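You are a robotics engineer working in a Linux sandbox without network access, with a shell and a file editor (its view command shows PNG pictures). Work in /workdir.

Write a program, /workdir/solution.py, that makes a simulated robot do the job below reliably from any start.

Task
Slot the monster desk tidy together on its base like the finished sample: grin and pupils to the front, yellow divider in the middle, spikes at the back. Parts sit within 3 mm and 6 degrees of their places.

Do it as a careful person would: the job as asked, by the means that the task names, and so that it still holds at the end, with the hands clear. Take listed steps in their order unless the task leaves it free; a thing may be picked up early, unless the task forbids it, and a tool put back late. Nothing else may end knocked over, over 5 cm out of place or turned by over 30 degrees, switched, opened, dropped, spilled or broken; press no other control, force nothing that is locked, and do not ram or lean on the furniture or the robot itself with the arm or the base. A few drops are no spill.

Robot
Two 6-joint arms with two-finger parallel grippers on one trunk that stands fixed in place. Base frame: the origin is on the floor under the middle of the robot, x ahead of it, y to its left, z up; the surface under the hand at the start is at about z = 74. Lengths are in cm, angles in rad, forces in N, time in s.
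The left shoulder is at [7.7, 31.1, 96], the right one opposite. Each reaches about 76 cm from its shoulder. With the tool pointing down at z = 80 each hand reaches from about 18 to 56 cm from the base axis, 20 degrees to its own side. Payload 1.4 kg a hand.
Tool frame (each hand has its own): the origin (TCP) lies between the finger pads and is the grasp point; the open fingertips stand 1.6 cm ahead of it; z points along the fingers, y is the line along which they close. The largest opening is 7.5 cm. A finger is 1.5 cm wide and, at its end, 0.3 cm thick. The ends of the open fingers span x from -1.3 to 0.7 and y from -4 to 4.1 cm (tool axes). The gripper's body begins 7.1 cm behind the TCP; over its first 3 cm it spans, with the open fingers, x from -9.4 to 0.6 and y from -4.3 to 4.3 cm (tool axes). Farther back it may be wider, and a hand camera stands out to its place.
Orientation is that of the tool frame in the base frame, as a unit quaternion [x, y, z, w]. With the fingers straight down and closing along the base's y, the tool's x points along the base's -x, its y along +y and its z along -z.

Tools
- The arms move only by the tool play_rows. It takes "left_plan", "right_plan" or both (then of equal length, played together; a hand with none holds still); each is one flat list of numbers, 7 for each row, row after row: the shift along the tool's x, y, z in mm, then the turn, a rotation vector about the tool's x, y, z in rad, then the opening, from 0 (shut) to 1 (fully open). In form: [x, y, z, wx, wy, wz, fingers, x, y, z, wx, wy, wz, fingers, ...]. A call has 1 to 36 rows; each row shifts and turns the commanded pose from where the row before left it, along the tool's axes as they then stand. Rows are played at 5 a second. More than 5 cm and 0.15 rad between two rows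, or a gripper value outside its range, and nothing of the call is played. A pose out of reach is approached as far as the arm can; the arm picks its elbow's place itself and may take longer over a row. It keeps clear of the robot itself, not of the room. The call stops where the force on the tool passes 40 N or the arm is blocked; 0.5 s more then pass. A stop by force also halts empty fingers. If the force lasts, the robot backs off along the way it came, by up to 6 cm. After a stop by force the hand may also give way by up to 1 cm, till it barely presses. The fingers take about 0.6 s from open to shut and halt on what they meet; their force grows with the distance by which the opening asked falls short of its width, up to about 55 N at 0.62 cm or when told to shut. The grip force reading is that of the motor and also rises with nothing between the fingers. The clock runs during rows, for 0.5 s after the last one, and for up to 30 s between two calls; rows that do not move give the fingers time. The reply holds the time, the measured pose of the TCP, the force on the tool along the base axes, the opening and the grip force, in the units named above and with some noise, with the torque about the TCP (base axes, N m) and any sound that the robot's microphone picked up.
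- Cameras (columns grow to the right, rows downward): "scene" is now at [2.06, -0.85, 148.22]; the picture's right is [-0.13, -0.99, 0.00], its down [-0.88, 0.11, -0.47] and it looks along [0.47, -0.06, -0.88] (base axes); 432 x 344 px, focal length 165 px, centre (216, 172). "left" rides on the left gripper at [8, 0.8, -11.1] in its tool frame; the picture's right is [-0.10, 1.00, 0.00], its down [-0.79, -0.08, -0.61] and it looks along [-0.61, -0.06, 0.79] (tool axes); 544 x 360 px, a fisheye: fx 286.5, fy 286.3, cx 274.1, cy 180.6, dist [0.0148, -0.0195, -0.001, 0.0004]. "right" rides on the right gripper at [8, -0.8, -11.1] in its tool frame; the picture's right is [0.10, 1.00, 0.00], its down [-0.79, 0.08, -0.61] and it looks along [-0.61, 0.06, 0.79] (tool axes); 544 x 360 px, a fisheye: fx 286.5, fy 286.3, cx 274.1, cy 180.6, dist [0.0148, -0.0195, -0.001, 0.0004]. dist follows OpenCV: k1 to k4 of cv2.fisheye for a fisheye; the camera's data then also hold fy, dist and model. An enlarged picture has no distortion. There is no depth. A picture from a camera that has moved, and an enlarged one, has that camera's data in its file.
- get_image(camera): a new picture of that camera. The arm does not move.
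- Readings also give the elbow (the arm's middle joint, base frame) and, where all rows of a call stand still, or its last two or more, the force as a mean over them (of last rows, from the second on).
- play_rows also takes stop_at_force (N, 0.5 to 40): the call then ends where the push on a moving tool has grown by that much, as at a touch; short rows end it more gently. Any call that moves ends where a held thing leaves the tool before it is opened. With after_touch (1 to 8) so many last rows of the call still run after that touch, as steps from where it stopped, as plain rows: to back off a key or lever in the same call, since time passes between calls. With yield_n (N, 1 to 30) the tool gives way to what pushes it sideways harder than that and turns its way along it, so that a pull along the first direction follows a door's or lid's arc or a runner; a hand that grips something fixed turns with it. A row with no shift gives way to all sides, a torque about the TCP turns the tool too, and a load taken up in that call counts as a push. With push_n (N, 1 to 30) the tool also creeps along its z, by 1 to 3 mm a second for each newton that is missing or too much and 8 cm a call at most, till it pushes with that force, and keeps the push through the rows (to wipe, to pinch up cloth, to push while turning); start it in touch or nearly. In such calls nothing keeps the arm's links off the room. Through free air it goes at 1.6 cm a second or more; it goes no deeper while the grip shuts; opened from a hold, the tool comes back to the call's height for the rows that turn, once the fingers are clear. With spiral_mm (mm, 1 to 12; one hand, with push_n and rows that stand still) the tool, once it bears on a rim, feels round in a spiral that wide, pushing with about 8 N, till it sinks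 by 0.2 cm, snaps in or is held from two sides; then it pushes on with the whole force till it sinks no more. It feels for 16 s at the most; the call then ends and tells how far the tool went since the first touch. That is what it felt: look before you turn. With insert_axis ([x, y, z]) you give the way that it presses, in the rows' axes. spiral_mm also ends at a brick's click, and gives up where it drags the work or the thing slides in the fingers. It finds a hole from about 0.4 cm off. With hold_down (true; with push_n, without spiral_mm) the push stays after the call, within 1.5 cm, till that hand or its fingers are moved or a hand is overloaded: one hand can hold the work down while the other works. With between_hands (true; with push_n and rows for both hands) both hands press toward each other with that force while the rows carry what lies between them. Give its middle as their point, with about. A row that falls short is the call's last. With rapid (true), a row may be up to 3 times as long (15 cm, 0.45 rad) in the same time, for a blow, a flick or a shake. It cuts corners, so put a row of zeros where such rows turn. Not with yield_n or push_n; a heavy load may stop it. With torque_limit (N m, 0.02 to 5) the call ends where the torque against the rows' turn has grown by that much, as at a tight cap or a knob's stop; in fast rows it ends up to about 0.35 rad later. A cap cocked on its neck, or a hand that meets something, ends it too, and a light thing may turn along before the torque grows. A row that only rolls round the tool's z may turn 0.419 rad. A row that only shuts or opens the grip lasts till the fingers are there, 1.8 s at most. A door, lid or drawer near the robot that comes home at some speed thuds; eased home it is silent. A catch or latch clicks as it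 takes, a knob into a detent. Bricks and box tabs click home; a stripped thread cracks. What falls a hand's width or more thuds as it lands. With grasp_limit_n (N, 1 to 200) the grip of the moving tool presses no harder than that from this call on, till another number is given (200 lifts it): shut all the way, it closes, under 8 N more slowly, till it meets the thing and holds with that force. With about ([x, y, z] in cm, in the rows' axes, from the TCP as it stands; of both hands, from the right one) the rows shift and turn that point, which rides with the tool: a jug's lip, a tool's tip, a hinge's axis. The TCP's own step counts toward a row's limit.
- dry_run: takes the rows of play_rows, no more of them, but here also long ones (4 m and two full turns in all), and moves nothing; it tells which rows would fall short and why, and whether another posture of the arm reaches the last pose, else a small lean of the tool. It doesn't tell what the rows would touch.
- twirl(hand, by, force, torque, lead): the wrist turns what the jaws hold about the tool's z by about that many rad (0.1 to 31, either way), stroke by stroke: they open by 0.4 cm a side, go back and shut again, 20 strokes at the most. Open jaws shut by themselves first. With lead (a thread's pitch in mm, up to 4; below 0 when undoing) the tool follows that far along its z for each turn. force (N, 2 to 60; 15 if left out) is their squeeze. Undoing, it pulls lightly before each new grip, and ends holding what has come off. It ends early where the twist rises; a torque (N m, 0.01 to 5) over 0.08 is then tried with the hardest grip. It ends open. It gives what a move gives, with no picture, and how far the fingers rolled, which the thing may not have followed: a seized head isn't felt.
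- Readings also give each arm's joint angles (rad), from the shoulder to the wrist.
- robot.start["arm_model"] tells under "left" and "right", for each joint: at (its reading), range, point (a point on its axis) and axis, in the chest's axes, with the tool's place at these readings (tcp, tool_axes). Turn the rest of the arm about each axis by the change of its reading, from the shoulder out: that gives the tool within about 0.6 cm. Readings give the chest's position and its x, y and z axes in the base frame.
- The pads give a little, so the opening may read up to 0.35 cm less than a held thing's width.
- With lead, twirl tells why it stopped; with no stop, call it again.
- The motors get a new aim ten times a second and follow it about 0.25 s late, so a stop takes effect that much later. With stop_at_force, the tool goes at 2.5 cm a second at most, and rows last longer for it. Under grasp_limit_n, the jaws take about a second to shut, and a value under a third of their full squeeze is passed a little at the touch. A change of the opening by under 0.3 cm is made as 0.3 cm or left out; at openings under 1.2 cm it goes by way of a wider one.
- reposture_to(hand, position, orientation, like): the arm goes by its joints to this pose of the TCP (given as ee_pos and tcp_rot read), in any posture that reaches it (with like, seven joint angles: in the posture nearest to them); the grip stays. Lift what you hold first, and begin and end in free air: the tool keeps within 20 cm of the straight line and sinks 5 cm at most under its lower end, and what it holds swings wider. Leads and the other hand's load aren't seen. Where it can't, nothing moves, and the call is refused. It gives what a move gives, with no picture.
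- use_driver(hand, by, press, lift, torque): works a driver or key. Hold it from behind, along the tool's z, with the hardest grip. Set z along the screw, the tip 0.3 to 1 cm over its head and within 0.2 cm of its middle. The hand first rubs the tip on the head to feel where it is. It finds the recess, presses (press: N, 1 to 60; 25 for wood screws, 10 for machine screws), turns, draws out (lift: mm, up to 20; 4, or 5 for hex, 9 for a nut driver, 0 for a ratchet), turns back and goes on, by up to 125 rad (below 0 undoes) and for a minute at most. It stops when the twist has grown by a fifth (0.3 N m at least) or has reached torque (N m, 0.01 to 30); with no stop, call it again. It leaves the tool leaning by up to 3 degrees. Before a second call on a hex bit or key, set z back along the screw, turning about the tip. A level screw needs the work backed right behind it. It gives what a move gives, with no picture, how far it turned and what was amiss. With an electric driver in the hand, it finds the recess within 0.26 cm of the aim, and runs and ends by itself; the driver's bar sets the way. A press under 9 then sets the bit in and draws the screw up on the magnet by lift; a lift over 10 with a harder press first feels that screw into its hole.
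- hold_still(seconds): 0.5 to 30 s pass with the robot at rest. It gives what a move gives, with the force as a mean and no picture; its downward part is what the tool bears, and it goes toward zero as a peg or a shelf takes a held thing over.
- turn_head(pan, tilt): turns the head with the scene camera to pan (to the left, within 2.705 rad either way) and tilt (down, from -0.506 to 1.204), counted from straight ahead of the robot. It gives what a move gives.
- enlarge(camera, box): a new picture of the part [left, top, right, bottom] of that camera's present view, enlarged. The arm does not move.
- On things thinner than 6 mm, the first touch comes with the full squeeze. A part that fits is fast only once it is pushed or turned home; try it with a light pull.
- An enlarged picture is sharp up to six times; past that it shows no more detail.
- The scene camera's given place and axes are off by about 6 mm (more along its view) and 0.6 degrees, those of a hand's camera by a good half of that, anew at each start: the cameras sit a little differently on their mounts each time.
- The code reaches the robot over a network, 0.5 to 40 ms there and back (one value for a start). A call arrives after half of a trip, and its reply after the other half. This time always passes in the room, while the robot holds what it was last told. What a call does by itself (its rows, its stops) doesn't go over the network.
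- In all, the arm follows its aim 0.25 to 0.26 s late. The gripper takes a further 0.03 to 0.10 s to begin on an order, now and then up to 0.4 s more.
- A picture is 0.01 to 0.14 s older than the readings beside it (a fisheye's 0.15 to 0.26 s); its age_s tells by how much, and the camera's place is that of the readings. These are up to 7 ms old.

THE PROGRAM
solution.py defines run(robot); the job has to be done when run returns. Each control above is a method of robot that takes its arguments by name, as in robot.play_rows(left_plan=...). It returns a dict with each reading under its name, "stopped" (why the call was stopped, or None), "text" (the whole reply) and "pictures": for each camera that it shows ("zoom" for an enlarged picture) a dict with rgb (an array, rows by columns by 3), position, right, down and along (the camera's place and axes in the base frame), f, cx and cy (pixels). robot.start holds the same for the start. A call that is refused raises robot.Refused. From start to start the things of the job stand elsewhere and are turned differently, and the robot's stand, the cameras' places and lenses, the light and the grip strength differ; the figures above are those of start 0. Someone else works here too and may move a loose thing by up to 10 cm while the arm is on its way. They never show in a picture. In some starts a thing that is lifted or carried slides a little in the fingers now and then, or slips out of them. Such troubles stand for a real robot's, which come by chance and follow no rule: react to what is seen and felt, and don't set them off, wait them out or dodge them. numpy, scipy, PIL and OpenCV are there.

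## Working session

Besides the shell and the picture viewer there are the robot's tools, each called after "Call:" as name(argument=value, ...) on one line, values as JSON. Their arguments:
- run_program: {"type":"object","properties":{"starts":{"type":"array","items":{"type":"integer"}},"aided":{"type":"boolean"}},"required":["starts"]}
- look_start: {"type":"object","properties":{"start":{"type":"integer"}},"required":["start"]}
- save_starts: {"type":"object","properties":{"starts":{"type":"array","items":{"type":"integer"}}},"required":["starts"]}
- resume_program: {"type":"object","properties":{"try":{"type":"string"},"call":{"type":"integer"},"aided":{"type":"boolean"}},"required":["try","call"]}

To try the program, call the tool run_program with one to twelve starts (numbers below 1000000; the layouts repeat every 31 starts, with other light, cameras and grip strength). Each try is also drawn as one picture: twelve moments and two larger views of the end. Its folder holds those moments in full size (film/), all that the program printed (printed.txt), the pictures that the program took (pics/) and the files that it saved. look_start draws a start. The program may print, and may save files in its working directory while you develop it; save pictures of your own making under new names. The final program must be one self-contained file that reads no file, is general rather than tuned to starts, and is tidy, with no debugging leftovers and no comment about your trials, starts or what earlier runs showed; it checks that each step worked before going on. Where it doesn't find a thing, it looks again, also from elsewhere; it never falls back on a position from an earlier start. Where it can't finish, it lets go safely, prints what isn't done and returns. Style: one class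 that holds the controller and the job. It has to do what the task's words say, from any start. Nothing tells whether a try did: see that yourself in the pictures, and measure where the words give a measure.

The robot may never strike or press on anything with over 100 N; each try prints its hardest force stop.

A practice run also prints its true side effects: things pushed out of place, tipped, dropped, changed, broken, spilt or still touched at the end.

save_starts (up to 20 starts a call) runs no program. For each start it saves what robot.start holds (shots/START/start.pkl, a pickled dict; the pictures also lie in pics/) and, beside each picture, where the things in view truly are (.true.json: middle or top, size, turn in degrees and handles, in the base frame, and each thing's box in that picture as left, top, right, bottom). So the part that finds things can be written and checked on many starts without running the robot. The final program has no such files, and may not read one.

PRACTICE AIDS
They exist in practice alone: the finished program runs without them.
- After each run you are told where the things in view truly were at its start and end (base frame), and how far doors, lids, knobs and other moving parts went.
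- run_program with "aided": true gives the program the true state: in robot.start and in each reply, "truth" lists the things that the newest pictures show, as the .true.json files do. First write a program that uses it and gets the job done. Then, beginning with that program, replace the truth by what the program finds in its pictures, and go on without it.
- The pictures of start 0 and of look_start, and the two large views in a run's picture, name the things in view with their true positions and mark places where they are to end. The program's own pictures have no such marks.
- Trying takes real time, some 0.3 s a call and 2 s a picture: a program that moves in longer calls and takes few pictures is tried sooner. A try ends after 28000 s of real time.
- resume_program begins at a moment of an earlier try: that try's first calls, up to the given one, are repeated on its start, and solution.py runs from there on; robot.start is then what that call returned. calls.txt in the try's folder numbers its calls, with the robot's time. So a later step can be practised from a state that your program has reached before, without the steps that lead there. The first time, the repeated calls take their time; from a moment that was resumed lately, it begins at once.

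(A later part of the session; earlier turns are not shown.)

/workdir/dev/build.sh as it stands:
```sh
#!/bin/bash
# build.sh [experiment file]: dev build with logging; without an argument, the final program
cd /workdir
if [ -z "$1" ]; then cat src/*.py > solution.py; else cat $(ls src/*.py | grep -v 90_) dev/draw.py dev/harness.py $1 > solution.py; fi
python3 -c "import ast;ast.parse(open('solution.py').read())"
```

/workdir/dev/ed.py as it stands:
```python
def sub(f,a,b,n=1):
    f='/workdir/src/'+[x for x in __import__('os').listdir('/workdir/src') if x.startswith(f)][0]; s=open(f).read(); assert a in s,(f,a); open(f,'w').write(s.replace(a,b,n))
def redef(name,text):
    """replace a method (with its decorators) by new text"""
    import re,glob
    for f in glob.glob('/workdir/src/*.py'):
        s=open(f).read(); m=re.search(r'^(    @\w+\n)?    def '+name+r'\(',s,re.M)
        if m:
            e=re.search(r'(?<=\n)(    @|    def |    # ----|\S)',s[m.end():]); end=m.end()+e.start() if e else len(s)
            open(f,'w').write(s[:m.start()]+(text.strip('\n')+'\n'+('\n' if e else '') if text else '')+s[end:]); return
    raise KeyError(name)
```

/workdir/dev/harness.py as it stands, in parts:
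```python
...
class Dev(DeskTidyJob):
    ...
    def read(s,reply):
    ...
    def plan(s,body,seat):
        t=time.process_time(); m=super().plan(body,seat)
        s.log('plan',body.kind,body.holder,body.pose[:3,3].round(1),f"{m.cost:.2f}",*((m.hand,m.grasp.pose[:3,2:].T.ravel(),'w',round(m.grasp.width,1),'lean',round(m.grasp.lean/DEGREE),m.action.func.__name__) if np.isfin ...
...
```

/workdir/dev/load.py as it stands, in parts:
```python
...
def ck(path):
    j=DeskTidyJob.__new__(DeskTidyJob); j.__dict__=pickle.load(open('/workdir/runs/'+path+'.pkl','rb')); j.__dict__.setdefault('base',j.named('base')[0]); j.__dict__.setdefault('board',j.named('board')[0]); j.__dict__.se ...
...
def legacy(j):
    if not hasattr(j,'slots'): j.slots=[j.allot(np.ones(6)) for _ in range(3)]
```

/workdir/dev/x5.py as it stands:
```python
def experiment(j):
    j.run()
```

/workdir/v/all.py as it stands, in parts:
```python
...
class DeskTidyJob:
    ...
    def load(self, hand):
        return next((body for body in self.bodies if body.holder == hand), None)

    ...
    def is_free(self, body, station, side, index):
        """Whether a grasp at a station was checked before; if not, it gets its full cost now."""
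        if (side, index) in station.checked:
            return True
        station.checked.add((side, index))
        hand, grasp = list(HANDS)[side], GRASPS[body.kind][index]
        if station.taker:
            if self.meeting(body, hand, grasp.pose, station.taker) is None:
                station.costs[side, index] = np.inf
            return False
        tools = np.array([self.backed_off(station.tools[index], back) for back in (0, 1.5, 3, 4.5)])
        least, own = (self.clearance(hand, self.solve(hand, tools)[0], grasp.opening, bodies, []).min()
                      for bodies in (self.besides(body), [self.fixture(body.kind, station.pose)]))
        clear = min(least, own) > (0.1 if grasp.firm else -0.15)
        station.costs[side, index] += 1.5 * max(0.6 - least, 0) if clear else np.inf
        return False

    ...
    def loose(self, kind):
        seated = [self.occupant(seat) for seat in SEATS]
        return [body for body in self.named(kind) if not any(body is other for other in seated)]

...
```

```bash
cd /workdir; cat src/10_head.py
```

```text
"""Slots the monster desk tidy together on its base.

The head camera finds the parts. Each part is then picked up by the hand that
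can best reach both ends of its trip and is steered into place by fitting the
parts' outlines to the pictures of both hand cameras.

Lengths are in cm and angles in rad; poses are 4 x 4 matrices. A part's own
axes are x across it, y from its front to its back and z up from its foot.
"""
import contextlib
import functools
import itertools
from types import SimpleNamespace as Record

import cv2
import numpy as np
from numpy.linalg import inv as inverse
from scipy.linalg import block_diag
from scipy.spatial import ConvexHull
from scipy.spatial.transform import Rotation

DEGREE = np.pi / 180
X, Y, Z = np.eye(3)
HANDS = {"left": 1, "right": -1}
OTHER = {"left": "right", "right": "left"}

# The arms.
SHOULDER = np.array([6.0, 30.0, 96.0])
SHOULDER_OFFSET, UPPER_ARM, FOREARM, ELBOW_KINK = 2.0, 26.4, 25.22, 0.24
WRIST_LINK, TOOL_LENGTH, TOOL_OFFSET = 7.39, 16.63, 4.4
JOINT_RANGE = np.array([[-2.583, 3.019], [-1.536, 2.059], [0.035, 3.054],
                        [-1.536, 1.536], [0.035, 3.107], [-2.059, 2.059]])
JOINT_PACE = np.array([32, 32, 28, 22, 22, 16])
MAX_STRETCH, MAX_OPENING, FINGERTIP = 51.0, 7.5, 1.6
TOOL_DOWN = np.diag([-1.0, 1.0, -1.0, 1.0])
# A finger's straight edge, and its sections along the tool: z, the other edge and the thickness.
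FINGER_EDGE = 0.65
FINGER = [(1.55, -0.53, 0.29), (-0.2, -1.96, 0.57), (-4.2, -6.4, 2.8), (-5.2, -9.5, 3.0),
          (-6.0, -9.5, 3.0)]
# Balls round a hand and its camera: x, y, z and radius. The robot keeps its links farther apart.
HAND_BALLS = np.array([(-4.4, 0, -12, 4.0), (-2, 2.5, -6, 4.2), (-2, -2.5, -6, 4.2),
                       (-7, 2.5, -6.5, 4.0), (-7, -2.5, -6.5, 4.0), (-0.5, 2, -0.5, 2.8),
                       (-0.5, -2, -0.5, 2.8), (3.5, 0, -13, 2.5), (8.6, 0, -11.6, 2.9)])
LINK_RADIUS = 4.8
BALL_RADII = np.r_[np.full(11, LINK_RADIUS), HAND_BALLS[:, 3]]
KEEP_OUT = np.r_[np.full(11, LINK_RADIUS + 2.0), HAND_BALLS[:, 3]]
# The trunk, with a margin: x and z of its platform's front edge, and x and radius of the neck.
PLATFORM_EDGE, NECK_X, NECK_RADIUS = (16.0, 87.0), -8.0, 12.0
MAP_SCALE, GRIP_FORCE, LIGHT_GRIP, PRESS, EASING, LIFT = 9.0, 40.0, 8.0, 1.2, 0.9, 3.6
LEANS, EYE_LEANS = np.array([4, 7, 10]) * DEGREE, np.array([16, 24]) * DEGREE
MAX_MOVES, MAX_ATTEMPTS = 25, 12
HANDY_X, MAX_DRAG = 53.3, 4.2
PARKING = {"left": (19.0, 38.0, 100.0), "right": (19.0, -46.0, 100.0)}

# The kit.
TABLE_Z, BOARD_Z = 74.0, 74.9
THICKNESS, SLOT_WIDTH, CHAMFER = 0.6, 0.68, 0.15
BASE_HEIGHT, GROOVE_DEPTH, GROOVE_X, GROOVE_LENGTH = 1.4, 0.7, 5.0, 11.35
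WALL_HEIGHT, SLOT_PITCH, TAB_X, TAB_HEIGHT = 8.0, 4.0, 2.6, 1.2
EYE_RADIUS, EYE_MIDDLE, EYE_THICKNESS = 1.68, 1.3, 1.58

# Colour classes and their typical red, green and blue.
GREY, WOOD, PURPLE, ORANGE, YELLOW, GREEN, UNKNOWN = range(7)
TINTS = np.array([[0, 0, 0], [0.72, 0.57, 0.4], [0.576, 0.389, 0.72], [0.882, 0.441, 0.168],
                  [0.773, 0.611, 0.17], [0.573, 0.764, 0.298]])
HUES, GLARE = np.array([0, 36, 274, 20, 52, 85]), 240
# The hues that are left of the paints where a sheen washes them out.
SHEEN_HUES = {WOOD: (0, 0), PURPLE: (250, 320), ORANGE: (10, 29), YELLOW: (50, 66), GREEN: (66, 120)}


def doubt(cm, degrees):
    """Standard errors along and about a body's own three axes."""
    return np.r_[np.ones(3) * cm, np.ones(3) * degrees * DEGREE]


# An arm's unknowns: its joints' offsets, its trunk's pose and its camera's mount.
ARM_DOUBT = np.r_[np.array([0.8, 0.7, 0.8, 2.0, 2.0, 2.6]) * DEGREE,
                  doubt(0.6, 0.7), doubt((0.3, 0.3, 0.45), 0.4)]
HEAD_DOUBT, MODEL_DOUBT = doubt((0.5, 0.5, 0.9), 0.6), doubt(0.015, 0.12)
SEATED_DOUBT = doubt((0.02, 0.02, 0.002), (0.7, 0.03, 0.2))


def shift(x=0.0, y=0.0, z=0.0):
    pose = np.eye(4)
    pose[:3, 3] = x, y, z
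    return pose


def turn(vector, about=(0.0, 0.0, 0.0)):
    pose = np.eye(4)
    pose[:3, :3] = cv2.Rodrigues(np.asarray(vector, float))[0]
    pose[:3, 3] = about - pose[:3, :3] @ about
    return pose


def frame(x_axis, y_axis, z_axis, origin):
    left, _, right = np.linalg.svd(np.array([x_axis, y_axis, z_axis], float).T)
    pose = shift(*origin)
    pose[:3, :3] = left @ right
    return pose


def place(pose, points):
    """Points carried by one pose, or by each of a stack of poses."""
    moved = np.asarray(points, float) @ np.swapaxes(pose[..., :3, :3], -1, -2)
    return moved + (pose[:3, 3] if pose.ndim == 2 else pose[:, None, :3, 3])


def gap(pose, goal):
    """The shift and the rotation vector, in common axes, from a pose to a goal."""
    rotation = Rotation.from_matrix(goal[:3, :3] @ pose[:3, :3].T).as_rotvec()
    return np.r_[goal[:3, 3] - pose[:3, 3], rotation]


def stepped(pose, step):
    """The pose at the far end of a gap."""
    return shift(*step[:3]) @ turn(step[3:], pose[:3, 3]) @ pose


def twist(step):
    return shift(*step[:3]) @ turn(step[3:])


def adjoint(pose):
    """Turns a small step in the pose's own axes into one about the room's origin."""
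    axes = pose[:3, :3]
    return np.block([[axes, np.cross(pose[:3, 3], axes.T).T], [np.zeros((3, 3)), axes]])


def dot(vectors, others):
    return (vectors * others).sum(axis=-1)


def length(vectors):
    return np.linalg.norm(vectors, axis=-1)


def unit(vectors):
    return vectors / (length(vectors)[..., None] + 1e-12)


def arm_plane(heading):
    """The level directions along and across an arm with this heading."""
    outward = np.multiply.outer(np.cos(heading), X) + np.multiply.outer(np.sin(heading), Y)
    return outward, np.cross(Z, outward)


def link(pitch, outward):
    return np.sin(pitch)[..., None] * outward + np.cos(pitch)[..., None] * Z


def arm_angles(hand, tools):
    """The joint angles for tool poses, and by how much they keep within the arm's reach."""
    side, across, ahead = HANDS[hand], tools[..., :3, 0], tools[..., :3, 2]
    wrist = tools[..., :3, 3] - TOOL_OFFSET * across - TOOL_LENGTH * ahead - SHOULDER * (1, side, 1)
    heading = np.arctan2(wrist[..., 1], wrist[..., 0])
    outward, sideways = arm_plane(heading)
    pitch = np.arctan2(dot(ahead, outward), ahead[..., 2]) % (2 * np.pi)
    span = wrist - SHOULDER_OFFSET * outward - WRIST_LINK * link(pitch, outward)
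    bend = (dot(span, span) - UPPER_ARM ** 2 - FOREARM ** 2) / (2 * UPPER_ARM * FOREARM)
    bend = np.arccos(np.clip(bend, -1, 1))
    lift = np.arctan2(dot(span, outward), span[..., 2]) - np.arctan2(
        FOREARM * np.sin(bend), UPPER_ARM + FOREARM * np.cos(bend))
    unrolled = np.cross(sideways, link(pitch, outward))
    roll = np.arctan2(dot(np.cross(unrolled, across), ahead), dot(unrolled, across))
    angles = np.stack([-side * heading, lift, bend + ELBOW_KINK, pitch - lift - bend - ELBOW_KINK,
                       np.arccos(np.clip(-side * dot(ahead, sideways), -1, 1)), -side * roll], -1)
    slack = np.minimum(angles - JOINT_RANGE[:, 0], JOINT_RANGE[:, 1] - angles).min(axis=-1)
    return angles, np.minimum(slack, (MAX_STRETCH - length(span)) / 10)


def arm_chain(hand, angles):
    """The tool pose for joint angles, and each joint's place and axis."""
    side = HANDS[hand]
    heading, lift, bend, flex, swing, roll = np.moveaxis(angles, -1, 0)
    outward, sideways = arm_plane(-side * heading)
    last = link(lift + bend + flex, outward)
    joints = SHOULDER * (1, side, 1) + np.cumsum(np.stack(
        [0 * last, SHOULDER_OFFSET * outward, UPPER_ARM * link(lift, outward),
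         FOREARM * link(lift + bend - ELBOW_KINK, outward), WRIST_LINK * last, 0 * last], -2), -2)
    ahead = np.sin(swing)[..., None] * last - side * np.cos(swing)[..., None] * sideways
    unrolled = np.cross(sideways, last)
    across = (np.cos(roll)[..., None] * unrolled
              - side * np.sin(roll)[..., None] * np.cross(ahead, unrolled))
    tools = np.tile(np.eye(4), angles.shape[:-1] + (1, 1))
    tools[..., :3, :] = np.stack([across, np.cross(ahead, across), ahead, joints[..., 5, :]
                                  + TOOL_OFFSET * across + TOOL_LENGTH * ahead], -1)
    axes = [0 * last - side * Z, sideways, sideways, sideways, -side * unrolled, -side * ahead]
    return tools, joints, np.stack(axes, -2)


def solid(corners, colour=UNKNOWN):
    """A convex body as its corners and its outward planes."""
    corners = np.asarray(corners, float)
    planes = np.unique(ConvexHull(corners).equations.round(5), axis=0)
    return Record(corners=corners, planes=planes, colour=colour)


def block(xs, ys, zs):
    return solid(list(itertools.product(xs, ys, zs)))


def plate(outline, thickness):
    return solid([(x, y, z) for x, z in outline for y in (-thickness / 2, thickness / 2)])


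def edge(start, end, face, other_face, colour, mark=False, pitch=0.2):
    """Spots along an edge: place, direction, two face normals, colour and kind.

    The rim of a dark mark has the surface's normal and the way into the mark.
    """
    start, end = np.asarray(start, float), np.asarray(end, float)
    count = max(1, round(length(end - start) / pitch))
    spots = start + (np.arange(count)[:, None] + 0.5) / count * (end - start)
    shared = np.r_[unit(end - start), face, other_face, colour, mark]
    return np.c_[spots, np.tile(shared, (count, 1))]


def prism_edges(outline, thickness, colour):
    """The outer edges of a plate whose outline runs anticlockwise in x and z."""
    corners = np.array([(x, 0.0, z) for x, z in outline])
    sides = np.roll(corners, -1, axis=0) - corners
    normals = unit(np.cross(Y, sides))
    half, edges = Y * thickness / 2, []
    for i, (corner, side) in enumerate(zip(corners, sides)):
        edges += [edge(corner + s * half, corner + side + s * half, s * Y, normals[i], colour)
                  for s in (-1, 1)]
        if sides[i - 1] @ normals[i] > 1e-6:
            edges.append(edge(corner - half, corner + half, normals[i - 1], normals[i], colour))
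    return edges


def mark_edges(corners, normal, colour):
    corners = np.asarray(corners, float)
    edges = []
    for start, end in zip(corners, np.roll(corners, -1, axis=0)):
        inward = unit(np.cross(normal, end - start))
        inward *= np.sign(inward @ (corners.mean(axis=0) - start))
        edges.append(edge(start, end, normal, inward, colour, mark=True))
    return edges


def shape(solids, edges=(), colour=None):
    for piece in solids if colour else ():
        piece.colour = colour
    corners = np.vstack([piece.corners for piece in solids])
    low, high = corners.min(axis=0), corners.max(axis=0)
    return Record(solids=solids, edges=np.vstack([np.zeros((0, 14)), *edges]), low=low, high=high,
                  middle=(low + high) / 2, radius=length(high - low) / 2,
                  box=block(*zip(low, high)))


def skin(solids, pitch):
    """Points spread over the surfaces of these solids."""
    points = []
    for piece in solids:
        for corners in piece.corners[ConvexHull(piece.corners).simplices]:
            count = int(2 * length(corners - np.roll(corners, 1, axis=0)).max() / pitch) + 1
            a, b = np.triu_indices(count + 1)
            points.append(np.c_[a, b - a, count - b] @ corners / count)
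    points = np.vstack([piece.corners for piece in solids] + points)
    return points[np.unique(np.round(points / pitch), axis=0, return_index=True)[1]]


def placed_edges(pose, edges):
    axes = edges[:, 3:12].reshape(-1, 3, 3) @ pose[:3, :3].T
    return np.c_[place(pose, edges[:, :3]), axes.reshape(-1, 9), edges[:, 12:]]


def joined(pieces):
    """One shape from pairs of a shape and its pose."""
    solids = [solid(place(pose, part.corners), part.colour)
              for piece, pose in pieces for part in piece.solids]
    return shape(solids, [placed_edges(pose, piece.edges) for piece, pose in pieces])


def slot_outline(x, mouth, end):
    """A slot's corners in their anticlockwise order round the panel."""
    way = np.sign(end - mouth)
    half = way * SLOT_WIDTH / 2
    near = [(half + way * CHAMFER, mouth), (half, mouth + way * CHAMFER), (half, end)]
    return [(x - dx, z) for dx, z in near] + [(x + dx, z) for dx, z in near[::-1]]


def comb(half_width, slots, heights):
    """The teeth between a panel's slots."""
    cuts = [x + s * SLOT_WIDTH / 2 for x in slots for s in (-1, 1)]
    return [block(xs, (-THICKNESS / 2, THICKNESS / 2), heights)
            for xs in np.reshape([-half_width, *cuts, half_width], (-1, 2))]


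def side_shape():
    half, top = 5.6, GROOVE_DEPTH + WALL_HEIGHT
    floor, slots = top - WALL_HEIGHT / 2, (-SLOT_PITCH, 0.0, SLOT_PITCH)
    outline = [(-half, 0), (half, 0), (half, top)]
    for x in slots[::-1]:
        outline += slot_outline(x, top, floor)
    outline.append((-half, top))
    solids = comb(half, [], (0, floor)) + comb(half, slots, (floor, top))
    return shape(solids, prism_edges(outline, THICKNESS, PURPLE), PURPLE)


def cross_shape(colour, top, crests=(), marks=()):
    half, roof, slots = 6.6, WALL_HEIGHT / 2 + 0.04, (-GROOVE_X, GROOVE_X)
    outline = [(-half, 0), *slot_outline(slots[0], 0, roof), *slot_outline(slots[1], 0, roof),
               (half, 0), (half, top), *itertools.chain(*crests), (-half, top)]
    solids = comb(half, slots, (0, roof)) + comb(half, [], (roof, top))
    solids += [plate(crest, THICKNESS) for crest in crests]
    return shape(solids, prism_edges(outline, THICKNESS, colour) + list(marks), colour)


def face_shape():
    top, tip = WALL_HEIGHT, WALL_HEIGHT + TAB_HEIGHT
    tabs = [[(x + 0.6, top), (x + 0.6, tip - 0.12), (x + 0.5, tip), (x - 0.5, tip),
             (x - 0.6, tip - 0.12), (x - 0.6, top)] for x in (TAB_X, -TAB_X)]
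    grin = [(3.83 * np.cos(a), -THICKNESS / 2, 6.0 - 3.6 * np.sin(a))
            for a in np.linspace(0, np.pi, 19)]
    return cross_shape(GREEN, top, tabs, mark_edges(grin, -Y, GREEN)[:-1])


def spiked_shape():
    spikes = [[(x + 2.0, 9.5), (x, 12.0), (x - 2.0, 9.5)] for x in (4.4, 0.0, -4.4)]
    return cross_shape(ORANGE, 9.5, spikes)


def eye_shape():
    start = np.arcsin(EYE_MIDDLE / EYE_RADIUS)
    outline = [(EYE_RADIUS * np.cos(a), EYE_MIDDLE + EYE_RADIUS * np.sin(a))
               for a in np.linspace(-start, np.pi + start, 25)]
    socket = [(-0.65, -0.35, 0), (0.65, -0.35, 0), (0.65, 0.35, 0), (-0.65, 0.35, 0)]
    edges = prism_edges(outline, EYE_THICKNESS, GREY) + mark_edges(socket, -Z, GREY)
    return shape([plate(outline[::3], EYE_THICKNESS)], edges)


def base_shape():
    half, depth, top = 7.48, 13.56, BASE_HEIGHT
    outline = [(-half, 0.02), (half, 0.02), (half, top - 0.02), (-half, top - 0.02)]
    edges = prism_edges(outline, depth, WOOD)
    for x in (-GROOVE_X, GROOVE_X):
        edges += mark_edges([(x + a * SLOT_WIDTH / 2, b * GROOVE_LENGTH / 2, top)
                             for a, b in ((-1, -1), (1, -1), (1, 1), (-1, 1))], Z, WOOD)
    return shape([plate(outline, depth)], edges)


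def board_shape():
    low = TABLE_Z - BOARD_Z
    outline = [(-41.0, low), (41.0, low), (41.0, 0), (-41.0, 0)]
    return shape([plate(outline, 32.0)], [part[::6] for part in prism_edges(outline, 32.0, GREY)])


@functools.lru_cache(maxsize=64)
def gripper_shape(opening):
    solids = [block((-9.6, 0.8), (-4.5, 4.5), (-9.3, -6.0)),
              block((-9.4, -1.3), (-3.1, 3.1), (-20.0, -9.3))]
    edges = []
    for side in (-1, 1):
        levels = np.array([[(x, side * (opening / 2 + y), z) for x in (back, FINGER_EDGE)
                            for y in (0, thickness)] for z, back, thickness in FINGER])
        solids += [solid([*upper, *lower]) for upper, lower in zip(levels, levels[1:])]
        tip, pad = levels[:2]
        edges += [edge(tip[2], tip[3], X, Z, GREY, pitch=0.02),
                  edge(tip[3], pad[3], X, side * Y, GREY, pitch=0.1),
                  edge(tip[2], tip[0], -side * Y, Z, GREY),
                  edge(tip[0], pad[0], -side * Y, -X, GREY)]
    return shape(solids, edges)


@functools.lru_cache(maxsize=64)
def gripper_probes(opening):
    """Points and balls, as x, y, z and radius, that stand for the gripper and its camera."""
    solids = gripper_shape(opening).solids
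    tips = [piece for piece in solids if piece.corners[:, 2].max() > -1]
    points = np.vstack([skin(tips, 0.55), skin(solids, 1.5)])
    camera = [(8.6, 0, -11.6, 2.7), (5.5, 0, -13.0, 1.8), (2.5, 0, -13.0, 1.8)]
    return np.vstack([np.c_[points, np.zeros(len(points))], camera])


def arm_balls(hand, angles):
    """The centres of balls that enclose an arm: eleven along its links, then the hand's."""
    tools, joints, _ = arm_chain(hand, angles)
    links = [(joint, share) for joint in (1, 2) for share in np.arange(0.2, 1.1, 0.2)] + [(3, 1)]
    centres = [joints[:, joint] * (1 - share) + joints[:, joint + 1] * share for joint, share in links]
    return np.concatenate([np.stack(centres, 1), place(tools, HAND_BALLS[:, :3])], axis=1)


def room_between(sets, others, radii):
    """The least gap between each set of balls and one other such set."""
    return (length(sets[:, :, None] - others) - radii - radii[:, None]).min(axis=(1, 2))


SHAPES = {"base": base_shape(), "side": side_shape(), "divider": cross_shape(YELLOW, WALL_HEIGHT),
          "spiked": spiked_shape(), "face": face_shape(), "eye": eye_shape(),
          "board": board_shape(),
          "stand": shape([block((-3.0, 3.0), ys, (0, 2.0)) for ys in ((-1.2, -0.36), (0.36, 1.2))])}
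# Round the board: the table, the window wall on the left and other people's things on the right.
SHAPES["room"] = shape([block((-99, 99), (-60, 70), (-20, TABLE_Z - BOARD_Z)),
                        block((-99, -55), (-70, 70), (-20, 99)),
                        block((54.5, 99), (-10, 70), (-20, 10))])
SHAPES["unknown"] = shape([block((-44, 44), (-18, 18), (0, 12))])
WORK_AREA = shift(47.0, 0, BOARD_Z) @ turn(-Z * np.pi / 2)
FURNITURE = ("board", "room")
PANEL_COLOURS = {"side": PURPLE, "divider": YELLOW, "spiked": ORANGE, "face": GREEN}

# Each seat's kind of part and its pose on the base.
SEATS = {
    "right side": ("side", shift(GROOVE_X, 0, BASE_HEIGHT - GROOVE_DEPTH) @ turn(Z * np.pi / 2)),
    "left side": ("side", shift(-GROOVE_X, 0, BASE_HEIGHT - GROOVE_DEPTH) @ turn(Z * np.pi / 2)),
    "divider": ("divider", shift(0, 0, BASE_HEIGHT)),
    "spikes": ("spiked", shift(0, SLOT_PITCH, BASE_HEIGHT)),
    "face": ("face", shift(0, -SLOT_PITCH, BASE_HEIGHT)),
    "left eye": ("eye", shift(-TAB_X, -SLOT_PITCH, BASE_HEIGHT + WALL_HEIGHT)),
    "right eye": ("eye", shift(TAB_X, -SLOT_PITCH, BASE_HEIGHT + WALL_HEIGHT)),
}
SHAPES["sample"] = joined([(SHAPES["base"], np.eye(4))]
                          + [(SHAPES[kind], pose) for kind, pose in SEATS.values()])
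HALF_TURN, QUARTER_TURN = turn(Z * np.pi), turn(X * np.pi / 2)
# For each kind: the heights over its seat at which it enters a joint, and the seats that bear it.
CROSS_JOINT = ((WALL_HEIGHT, WALL_HEIGHT / 2), ("left side", "right side"))
JOINTS = {"side": ((GROOVE_DEPTH,), ()), "eye": ((TAB_HEIGHT,), ("face",)),
          "divider": CROSS_JOINT, "spiked": CROSS_JOINT, "face": CROSS_JOINT}
# How loose parts may be found: upright, on either face, rolled over or leaning on something.
STEADY_RESTS = [np.eye(4), QUARTER_TURN, inverse(QUARTER_TURN)]
EYE_RESTS = STEADY_RESTS + [turn(Y * roll * DEGREE) for roll in (70, 125, 180)]
PANEL_RESTS = STEADY_RESTS + [turn(X * lean * DEGREE) @ turn(Y * edge_down * np.pi / 2)
                              for lean in (25, -25, 50, -50, 72, -72) for edge_down in range(4)]


def pinches(spot, ahead, closing, width, opening, cost, lean=0.0, firm=True):
    """The two grasps, in a part's axes, whose fingertips reach a spot."""
    return [Record(pose=frame(np.cross(way, ahead), way, ahead, spot - FINGERTIP * ahead),
                   width=width, opening=opening, cost=cost, lean=lean, firm=firm)
            for way in (closing, -closing)]


def panel_grasps(kind, top, places, flank, slot, tooth):
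    """Pinches of a panel's faces from all round, and of its outer teeth for when it lies flat.

    A leaning pinch reaches farther, and pulls the panel straight as it is lifted.
    """
    half, grasps = SHAPES[kind].high[0], []
    holds = [(x, top - 1.3, 0, lean, 0.12 * (abs(x) - min(np.abs(places))) + 5 * abs(lean) + 100 * lean ** 2)
             for x in places for lean in np.r_[0, LEANS, -LEANS]]
    for side in (-1, 1):
        holds += [(side * (half - 1.0), flank, -side * 90, 0, 1), (side * 2, 1.3, 180, 0, 1)]
    for (x, z, inward, lean, cost), tilt in itertools.product(holds, np.arange(-70, 71, 10) * DEGREE):
        ahead = np.sin(inward * DEGREE + tilt) * X - np.cos(inward * DEGREE + tilt) * Z
        spot = np.array([x, 0, z + 2.5 * abs(lean)]) + 1.4 * ahead
        grasps += pinches(spot, ahead, Y, THICKNESS, 2.2 + 3 * abs(lean), cost + 0.5 * tilt ** 2, lean)
    width = half - slot - SLOT_WIDTH / 2
    for side, face, tilt in itertools.product((-1, 1), (-1, 1), np.arange(-70, 71, 10) * DEGREE):
        spot = np.array([side * (half - width / 2), face * (0.2 - 0.6 * abs(np.sin(tilt))), tooth])
        ahead = face * np.cos(tilt) * Y + np.sin(tilt) * Z
        grasps += pinches(spot, ahead, X, width, width + 0.32, 4 + 3 * tilt ** 2, firm=False)
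    return grasps


def eye_grasps():
    """Pinches of an eye's faces and of its rim, from all round."""
    grasps, middle = [], EYE_MIDDLE * Z
    for angle in np.arange(48) * np.pi / 24:
        ahead = np.sin(angle) * X - np.cos(angle) * Z
        cost = 0.3 * (1 - np.cos(angle))
        for lean in np.r_[0, EYE_LEANS, -EYE_LEANS] if np.cos(angle) > 0.7 else [0]:
            grasps += pinches(middle + (0.7 - 2 * abs(lean)) * ahead, ahead, Y, EYE_THICKNESS,
                              2.9 + 2 * abs(lean), cost + 12 * abs(lean), lean)
        ahead = np.sin(angle) * Y - np.cos(angle) * Z
        for depth in (0.25, 0.8):
            grasps += pinches(middle + depth * ahead, ahead, X, 2 * EYE_RADIUS, 4.5, cost + 1.1 - depth)
    return grasps


GRASPS = {"side": panel_grasps("side", GROOVE_DEPTH + WALL_HEIGHT, (2, -2), 3.0, SLOT_PITCH, 6.6),
          "divider": panel_grasps("divider", WALL_HEIGHT, (0, 2, -2, 4, -4), 6.0, GROOVE_X, 1.9),
          "spiked": panel_grasps("spiked", 10.0, (0, 2, -2, 4, -4), 10.1, GROOVE_X, 1.9),
          "face": panel_grasps("face", WALL_HEIGHT, (0, 2, -2, 4, -4), 6.0, GROOVE_X, 1.9),
          "eye": eye_grasps()}
```

```bash
cd /workdir; cat > v/e.py <<'EOF'
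exec(open('/workdir/dev/ed.py').read())
sub('60','''        clear = min(least, own) > (0.1 if grasp.firm else -0.15)
''','''        clear = min(least, own) > (0.1 if grasp.firm else -0.15 - 0.08 * min(self.setbacks, 2))
''')
EOF
python3 v/e.py; cat > v/t.py <<'EOF'
exec(open('/workdir/dev/load.py').read())
j=ck('041_start146/ck209'); legacy(j)
for sb in (0,1,2):
    j.setbacks=sb
    for b in j.loose('divider'):
        m=j.plan(b,'divider'); print(sb,m.cost,getattr(m,'hand',None))
EOF
python3 v/t.py; dev/build.sh dev/x5.py; cat dev/harness.py
```

```text
0 inf None
1 inf None
2 15.79401350884493 left

import pickle,time,traceback,os
np.set_printoptions(precision=2,suppress=True,linewidth=250)
def mmdeg(g): return np.r_[g[:3]*10,g[3:]/DEGREE]
class Counter:
    def __init__(s,r): s.r=r; s.n=0; s.start=r.start; s.Refused=r.Refused
    def __getattr__(s,k):
        def call(**kw): s.n+=1; return getattr(s.r,k)(**kw)
        return call
class Dev(DeskTidyJob):
    n=0; truth=None; t0=time.time(); pics=True; seen={}
    def log(s,*a):
        with open('log.txt','a') as f: print(f"{s.readings['t']:6.1f} #{s.robot.n}",*a,file=f)
    def read(s,reply):
        r=super().read(reply)
        if reply.get('truth'):
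            s.truth=reply['truth']
            with open('truth.txt','a') as f: print(s.readings['t'],str(s.truth),file=f)
        if reply.get('stopped'): s.log('STOPPED',reply['stopped'],reply['text'][:200].split('\nleft_ee')[0].replace('\n',' '))
        for l in reply.get('text','').split('\n'):
            if 'sound' in l or 'heard' in l or 'thud' in l or 'click' in l: s.log('SOUND',l)
        return r
    def play(s,hand,path=(),opening=None,still=0,**o):
        a=s.arms[hand]; q0=a.angles.copy(); r=super().play(hand,path,opening,still,**o)
        if s.rel is not None and not len(path): s.log('SPRING',mmdeg(gap(s.rel,a.reading)).round(1)); s.rel=None
        with open('raw.pkl','ab') as f: pickle.dump((s.robot.n,hand,q0,np.reshape(path,(-1,6)),a.angles.copy(),s.readings[hand+'_joint angles'],s.readings[hand+'_wrist_force'],bool(s.low)),f)
        return r
    def save(s,view,tag='',bodies=None):
        s.n+=1
        if s.pics:
            im=overlay(s,view,bodies,scale=1); cv2.putText(im,f"{s.n} t{s.readings['t']:.0f} {view.holder} {tag}",(4,34),0,.55,(0,0,255),1); cv2.imwrite(f"o{s.n:03d}.jpg",im)
    def observe(s,view,focus=None):
        p0=view.pose.copy(); f0=focus.pose.copy() if focus else None
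        pre=pickle.dumps(({k:v for k,v in s.__dict__.items() if k not in('robot','low')},view,focus)) if focus else None
        ok=super().observe(view,focus); s.save(view); g=gap(p0,view.pose)
        if focus and (focus.support<0.55 or length(gap(f0,focus.pose)*np.r_[1,1,1,5,5,5])>0.8): open(f'ob{s.n}.pkl','wb').write(pre)
        s.log('    look',s.n,view.holder,f"cam {length(g[:3])*10:.1f}mm {length(g[3:])/DEGREE:.2f}d",' '.join(f"{b.kind[:3]}{'*' if b is focus else ''}:{len(b.spots)}/{b.support:.2f}" for b in s.bodies if b.kind not in('board',) and len(getattr(b,'spots',[]))>5),f"d{mmdeg(gap(np.eye(4),inverse(f0)@focus.pose)).round(1)}" if focus else '','' if ok else 'LOST')
        return ok
    def find_set_up(s,view):
        super().find_set_up(view); s.save(view); s.log('parts',[b.kind for b in s.bodies])
    def work(s):
        try: super().work()
        except Trouble as e: s.log('TROUBLE',e); checkpoint(s); raise
    def advance(s,seat):
        checkpoint(s); s.log('ADVANCE',seat); super().advance(seat)
        s.log('SEATS',' '.join(f"{k}:{m.distance*10:.1f}mm/{m.angle/DEGREE:.1f}d" for k in SEATS for m in [s.misfit(k)] if m.distance<3))
    def fasten(s,body,pose,doubts):
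        s.log('FASTEN',body.kind,mmdeg(gap(np.eye(4),inverse(pose)@body.pose)).round(1)); super().fasten(body,pose,doubts)
    def plan(s,body,seat):
        t=time.process_time(); m=super().plan(body,seat)
        s.log('plan',body.kind,body.holder,body.pose[:3,3].round(1),f"{m.cost:.2f}",*((m.hand,m.grasp.pose[:3,2:].T.ravel(),'w',round(m.grasp.width,1),'lean',round(m.grasp.lean/DEGREE),m.action.func.__name__) if np.isfinite(m.cost) else ()),f"cpu {time.process_time()-t:.1f}"); return m
    def examine(s,body):
        super().examine(body); s.log('EXAMINED',body.kind,place(body.pose,body.shape.middle).round(1),'z',body.pose[:3,2],'y',body.pose[:3,1],'' if any(b is body for b in s.bodies) else 'FORGOTTEN')
    def make_out(s,view,kind,spot):
        t=time.process_time(); pickle.dump(({k:v for k,v in s.__dict__.items() if k not in('robot','low')},view,kind,spot),open(f'mo{s.robot.n}.pkl','wb'))
        b=super().make_out(view,kind,spot); s.save(view); s.log('made out',kind,s.n,b and (b.pose[:3,3].round(1),round(b.support,2)),f"cpu {time.process_time()-t:.1f}"); return b
    def put_away(s,body):
        s.log('PUT AWAY',body.kind); super().put_away(body); s.log('put at',body.pose[:3,3],body.pose[:3,2])
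    def steer(s,hand,goal,tolerance=0.1,tries=3):
        r=super().steer(hand,goal,tolerance,tries); s.log('    steer',hand,f"{r:.2f}/{tolerance:.2f}"); return r
    def take(s,hand,body,grasp):
        super().take(hand,body,grasp); s.log('TAKEN',hand,s.arms[hand].width,s.readings[hand+'_gripper_force'],f'rise {s.arms[hand].reading[2,3]-s.lv:.2f}')
    def approach(s,hand,body,grasp):
        super().approach(hand,body,grasp); s.lv=s.arms[hand].reading[2,3]
    def lower(s,body,goal,mouths,cameras):
        s.low=(body,goal); r=super().lower(body,goal,mouths,cameras); s.low=None; s.log('LOWERED',f"{r*10:.1f}mm",'F',s.readings[body.holder+'_wrist_force'],'now',mmdeg(gap(np.eye(4),inverse(goal())@body.pose)).round(1)); return r
    def release(s,body,pose,doubts,taker=None):
        s.rel=s.arms[body.holder].reading.copy(); super().release(body,pose,doubts,taker)
    low=None; rel=None
    def watch(s,body,cameras):
        super().watch(body,cameras)
        if s.low: s.log('  off',mmdeg(gap(np.eye(4),inverse(s.low[1]())@body.pose)).round(1),'F',s.readings[body.holder+'_wrist_force'],'w',s.arms[body.holder].width)
def checkpoint(j):
    d={k:v for k,v in j.__dict__.items() if k not in('robot','low')}; pickle.dump(d,open(f'ck{j.robot.n}.pkl','wb'))
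def resume(robot,path):
    j=Dev.__new__(Dev); j.__dict__=pickle.load(open(path,'rb')); j.robot=Counter(robot); j.robot.n=int(path.split('ck')[-1][:-4]); return j
def run(robot):
    j=resume(robot,RESUME) if RESUME else Dev(Counter(robot))
    try: experiment(j)
    except Exception: j.log(traceback.format_exc()); print('EXC',traceback.format_exc()[-200:])
    j.log('real',round(time.time()-j.t0),'cpu',round(time.process_time()))
RESUME=None
_ff=Dev.find_flat
def find_flat(s,view,eye):
    pickle.dump(({k:v for k,v in s.__dict__.items() if k not in('robot','low')},view,eye),open(f'ff{s.robot.n}.pkl','wb'))
    p,s0=eye.pose.copy(),eye.support; _ff(s,view,eye); s.save(view)
    s.log('FLAT',s.n,f"{s0:.2f}->{eye.support:.2f} turned {length(gap(p,eye.pose)[3:])/DEGREE:.0f} tilt {np.degrees(np.arccos(eye.pose[2,2])):.0f} yaw {np.degrees(np.arctan2(eye.pose[1,0],eye.pose[0,0])):.0f}",place(eye.pose,eye.shape.middle).round(1),'true',[(t['centre'],t['tilt'],t['yaw']) for t in s.truth or [] if 'eye' in t['name'] and length(np.array(t['centre'])-eye.pose[:3,3])<4])
Dev.find_flat=find_flat
```

Call:
run_program(starts=[156,161,164,166,167,168,169,171,174,175,176,178], aided=true)

```text
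start 156: the simulator could not run this start; take another

start 161: the program ran to its end; ended at 865 s after 444 calls; force stops 0; side effects: none; picture: runs/042_start161/film.png
truly, at the start (base frame, cm): side panel middle [44.5, 19.5, 79.2], turned -90.0 degrees; side panel middle [44.5, 34.0, 79.2], turned -90.0 degrees; spiked panel middle [57.0, 35.0, 80.9], turned -90.0 degrees; divider panel middle [60.5, 19.5, 78.9], turned -90.0 degrees; face panel middle [46.0, -15.5, 79.5], turned -90.0 degrees; wooden eye middle [36.8, -17.5, 76.4], turned -74.0 degrees; wooden eye middle [40.3, -36.9, 76.4], turned -153.0 degrees; desk tidy base middle [50.5, 2.0, 75.6], turned -90.0 degrees; desk tidy project board middle [49.5, 2.0, 75.4], turned -90.0 degrees; red jumper middle [53.3, -64.9, 76.7], its own corners (two of the hem, then the upper outer ends) [[54.2, -55.6, 74.5], [58.6, -76.1, 74.2], [52.3, -67.0, 74.1], [51.1, -65.7, 74.1]], the middle of its top edge [60.5, -67.3, 74.2], 15% lying open; finished desk tidy middle [58.3, -30.5, 81.6], turned -90.0 degrees
truly, at the end (base frame, cm): side panel middle [50.7, -3.1, 79.9], turned 0.0 degrees; side panel middle [50.6, 6.9, 79.9], turned -180.0 degrees; spiked panel middle [54.6, 1.9, 82.3], turned 91.0 degrees; divider panel middle [50.7, 1.9, 80.3], turned -89.0 degrees; face panel middle [46.7, 1.9, 80.9], turned -89.0 degrees; wooden eye middle [46.6, 4.4, 85.8], turned -89.0 degrees; wooden eye middle [46.7, -0.7, 85.8], turned -89.0 degrees
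The desk tidy is complete.

start 164: the program ran to its end; ended at 860 s after 435 calls; force stops 0; side effects: none; picture: runs/042_start164/film.png
truly, at the start (base frame, cm): side panel middle [39.5, 14.5, 79.2], turned -90.0 degrees; side panel middle [39.5, 29.0, 79.2], turned -90.0 degrees; spiked panel middle [52.0, 30.0, 80.9], turned -90.0 degrees; divider panel middle [55.5, 14.5, 78.9], turned -90.0 degrees; face panel middle [41.0, -20.5, 79.5], turned -90.0 degrees; wooden eye middle [33.7, -34.3, 76.4], turned 91.0 degrees; wooden eye middle [39.8, -41.6, 76.4], turned 87.0 degrees; desk tidy base middle [45.5, -3.0, 75.6], turned -90.0 degrees; finished desk tidy middle [53.3, -35.5, 81.6], turned -90.0 degrees; desk tidy project board middle [44.5, -3.0, 75.4], turned -90.0 degrees
truly, at the end (base frame, cm): side panel middle [45.7, -8.2, 79.9], turned 0.0 degrees; side panel middle [45.7, 1.8, 79.9], turned 180.0 degrees; spiked panel middle [49.7, -3.2, 82.3], turned 90.0 degrees; divider panel middle [45.7, -3.2, 80.3], turned -90.0 degrees; face panel middle [41.7, -3.1, 80.9], turned -90.0 degrees; wooden eye middle [41.7, -0.5, 85.8], turned -90.0 degrees; wooden eye middle [41.7, -5.7, 85.8], turned -89.0 degrees; finished desk tidy middle [53.3, -35.5, 81.6], turned -90.0 degrees; red jumper middle [48.3, -69.9, 76.7], its own corners (two of the hem, then the upper outer ends) [[49.2, -60.6, 74.5], [53.5, -81.1, 74.2], [47.2, -72.0, 74.1], [46.0, -70.7, 74.1]], the middle of its top edge [55.5, -72.4, 74.2], 15% lying open
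The desk tidy is complete.

start 166: the simulator could not run this start; take another

start 167: the simulator could not run this start; take another

start 168: the simulator could not run this start; take another

start 169: the program ran to its end; ended at 892 s after 443 calls; force stops 0; side effects: none; picture: runs/042_start169/film.png
truly, at the start (base frame, cm): side panel middle [44.5, 14.5, 79.2], turned -90.0 degrees; side panel middle [44.5, 29.0, 79.2], turned -90.0 degrees; spiked panel middle [57.0, 30.0, 80.9], turned -90.0 degrees; divider panel middle [60.5, 14.5, 78.9], turned -90.0 degrees; face panel middle [46.0, -20.5, 79.5], turned -90.0 degrees; wooden eye middle [33.9, -22.3, 76.4], turned -43.0 degrees; wooden eye middle [38.2, -43.2, 76.4], turned -33.0 degrees; desk tidy base middle [50.5, -3.0, 75.6], turned -90.0 degrees; desk tidy project board middle [49.5, -3.0, 75.4], turned -90.0 degrees; finished desk tidy middle [58.3, -35.5, 81.6], turned -90.0 degrees
truly, at the end (base frame, cm): side panel middle [50.9, -7.8, 79.9], turned -180.0 degrees; side panel middle [50.9, 2.2, 79.9], turned 0.0 degrees; spiked panel middle [54.9, -2.8, 82.3], turned -90.0 degrees; divider panel middle [51.0, -2.8, 80.3], turned -90.0 degrees; face panel middle [47.0, -2.8, 80.9], turned -90.0 degrees; wooden eye middle [47.0, -0.3, 85.8], turned -89.0 degrees; wooden eye middle [47.0, -5.4, 85.8], turned -89.0 degrees
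The desk tidy is complete.

start 171: the simulator could not run this start; take another

start 174: the program ran to its end; ended at 1016 s after 509 calls; force stops 0; side effects: none; picture: runs/042_start174/film.png
truly, at the start (base frame, cm): side panel middle [39.5, 19.5, 79.2], turned -90.0 degrees; side panel middle [39.5, 34.0, 79.2], turned -90.0 degrees; spiked panel middle [52.0, 35.0, 80.9], turned -90.0 degrees; divider panel middle [55.5, 19.5, 78.9], turned -90.0 degrees; face panel middle [41.0, -15.5, 79.5], turned -90.0 degrees; wooden eye middle [34.3, -24.2, 76.4], turned -80.0 degrees; wooden eye middle [29.3, -20.8, 76.4], turned 14.0 degrees; desk tidy base middle [45.5, 2.0, 75.6], turned -90.0 degrees; desk tidy project board middle [44.5, 2.0, 75.4], turned -90.0 degrees; finished desk tidy middle [53.3, -30.5, 81.6], turned -90.0 degrees
truly, at the end (base frame, cm): side panel middle [45.5, -3.0, 79.9], turned 0.0 degrees; side panel middle [45.6, 7.0, 79.9], turned -180.0 degrees; spiked panel middle [49.5, 2.0, 82.3], turned 90.0 degrees; divider panel middle [45.6, 2.0, 80.3], turned -90.0 degrees; face panel middle [41.6, 1.9, 80.9], turned -90.0 degrees; wooden eye middle [41.6, 4.6, 85.8], turned -90.0 degrees; wooden eye middle [41.5, -0.7, 85.8], turned -90.0 degrees; red jumper middle [48.3, -64.9, 76.7], its own corners (two of the hem, then the upper outer ends) [[49.2, -55.6, 74.5], [53.6, -76.1, 74.2], [47.3, -67.0, 74.1], [46.1, -65.7, 74.1]], the middle of its top edge [55.5, -67.3, 74.2], 15% lying open; finished desk tidy middle [53.3, -30.5, 81.6], turned -90.0 degrees
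The desk tidy is complete.

start 175: the program ran to its end; ended at 1129 s after 545 calls; force stops 0; side effects: none; picture: runs/042_start175/film.png
truly, at the start (base frame, cm): side panel middle [44.5, 14.5, 79.2], turned -90.0 degrees; side panel middle [44.5, 29.0, 79.2], turned -90.0 degrees; spiked panel middle [57.0, 30.0, 80.9], turned -90.0 degrees; divider panel middle [60.5, 14.5, 78.9], turned -90.0 degrees; face panel middle [46.0, -20.5, 79.5], turned -90.0 degrees; wooden eye middle [36.6, -24.5, 76.4], turned 50.0 degrees; wooden eye middle [57.1, -23.2, 76.4], turned -16.0 degrees; finished desk tidy middle [58.3, -35.5, 81.6], turned -90.0 degrees; red jumper middle [53.3, -69.9, 76.7], its own corners (two of the hem, then the upper outer ends) [[54.2, -60.6, 74.5], [58.5, -81.1, 74.2], [52.2, -72.0, 74.1], [51.0, -70.7, 74.1]], the middle of its top edge [60.5, -72.4, 74.2], 15% lying open
truly, at the end (base frame, cm): side panel middle [51.0, -7.9, 79.9], turned -180.0 degrees; side panel middle [51.0, 2.1, 79.9], turned -180.0 degrees; spiked panel middle [55.0, -2.9, 82.3], turned -90.0 degrees; divider panel middle [51.0, -2.9, 80.3], turned -90.0 degrees; face panel middle [47.0, -2.9, 80.9], turned -90.0 degrees; wooden eye middle [47.0, -0.3, 85.8], turned -90.0 degrees; wooden eye middle [47.0, -5.5, 85.8], turned -90.0 degrees
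Setback: the eye slipped out of the right hand.
The desk tidy is complete.

start 176: the program ran to its end; ended at 889 s after 435 calls; force stops 0; side effects: none; picture: runs/042_start176/film.png
truly, at the start (base frame, cm): side panel middle [44.5, 24.5, 79.2], turned -90.0 degrees; side panel middle [44.5, 39.0, 79.2], turned -90.0 degrees; spiked panel middle [57.0, 40.0, 80.9], turned -90.0 degrees; divider panel middle [60.5, 24.5, 78.9], turned -90.0 degrees; face panel middle [46.0, -10.5, 79.5], turned -90.0 degrees; wooden eye middle [63.0, -4.1, 76.4], turned -84.0 degrees; wooden eye middle [37.7, -33.2, 76.4], turned 171.0 degrees; red jumper middle [53.3, -59.9, 76.7], its own corners (two of the hem, then the upper outer ends) [[54.2, -50.6, 74.5], [58.5, -71.1, 74.2], [52.2, -62.0, 74.1], [51.0, -60.7, 74.1]], the middle of its top edge [60.5, -62.4, 74.2], 15% lying open; finished desk tidy middle [58.3, -25.5, 81.6], turned -90.0 degrees
truly, at the end (base frame, cm): side panel middle [50.6, 2.0, 79.9], turned 180.0 degrees; side panel middle [50.6, 12.0, 79.9], turned 180.0 degrees; spiked panel middle [54.6, 7.0, 82.3], turned 90.0 degrees; divider panel middle [50.6, 7.0, 80.3], turned -90.0 degrees; face panel middle [46.6, 7.0, 80.9], turned -90.0 degrees; wooden eye middle [46.6, 4.4, 85.8], turned -90.0 degrees; wooden eye middle [46.6, 9.6, 85.8], turned -90.0 degrees; red jumper middle [53.3, -59.9, 76.7], its own corners (two of the hem, then the upper outer ends) [[54.2, -50.6, 74.5], [58.5, -71.1, 74.2], [52.2, -62.0, 74.1], [51.0, -60.7, 74.1]], the middle of its top edge [60.5, -62.4, 74.2], 15% lying open
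The desk tidy is complete.

start 178: the simulator could not run this start; take another
```

```bash
cd /workdir; ls -d runs/042*; for d in runs/042*; do echo $d $(ls $d | wc -l) $(tail -1 $d/log.txt 2>/dev/null | cut -c1-100); done; df -h . | tail -1; du -sh runs; free -m
```

```text
runs/042_start156
runs/042_start161
runs/042_start164
runs/042_start166
runs/042_start167
runs/042_start168
runs/042_start169
runs/042_start171
runs/042_start174
runs/042_start175
runs/042_start176
runs/042_start178
runs/042_start156 9 33.3 #15 look 3 right cam 10.5mm 1.39d sid:105/0.88 sid:116/0.75 spi:11/0.91 div:118/0.75 fac:
runs/042_start161 215 864.7 #444 real 2147 cpu 180
runs/042_start164 211 860.0 #435 real 2158 cpu 186
runs/042_start166 7 9.3 #10 parts ['sample', 'side', 'stand', 'side', 'stand', 'spiked', 'stand', 'divider', 'stand',
runs/042_start167 5
runs/042_start168 9 31.1 #16 look 3 right cam 6.3mm 3.80d sid:58/1.00 spi:44/0.98 div:74/0.96 fac:75/1.00 bas:517/
runs/042_start169 210 892.3 #443 real 2191 cpu 189
runs/042_start171 16 57.3 #23 look 7 right cam 1.1mm 0.21d fac:131/0.98 bas:395/0.92
runs/042_start174 255 1016.5 #509 real 2294 cpu 221
runs/042_start175 244 1128.8 #545 real 2347 cpu 255
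runs/042_start176 213 888.6 #435 real 2164 cpu 190
runs/042_start178 14 61.5 #22 look 6 right cam 0.8mm 0.31d bas:9/0.00 eye*:75/1.00 d[-1. -0.4 0.2 0.9 0. -0.5]
/dev/vda        252G   35G   47G  43% /
32G	runs
               total        used        free      shared  buff/cache   available
Mem:            3984         389        2527          13        1329        3595
Swap:              0           0           0
```

```bash
cd /workdir; dmesg 2>/dev/null | grep -i -E "oom|killed" | tail -8; cat runs/042_start156/printed.txt | tail -3; ls runs/042_start156; cat /sys/fs/cgroup/memory.events 2>/dev/null
```

```text
log.txt
o001.jpg
o002.jpg
o003.jpg
pics
printed.txt
raw.pkl
solution.py
truth.txt
```

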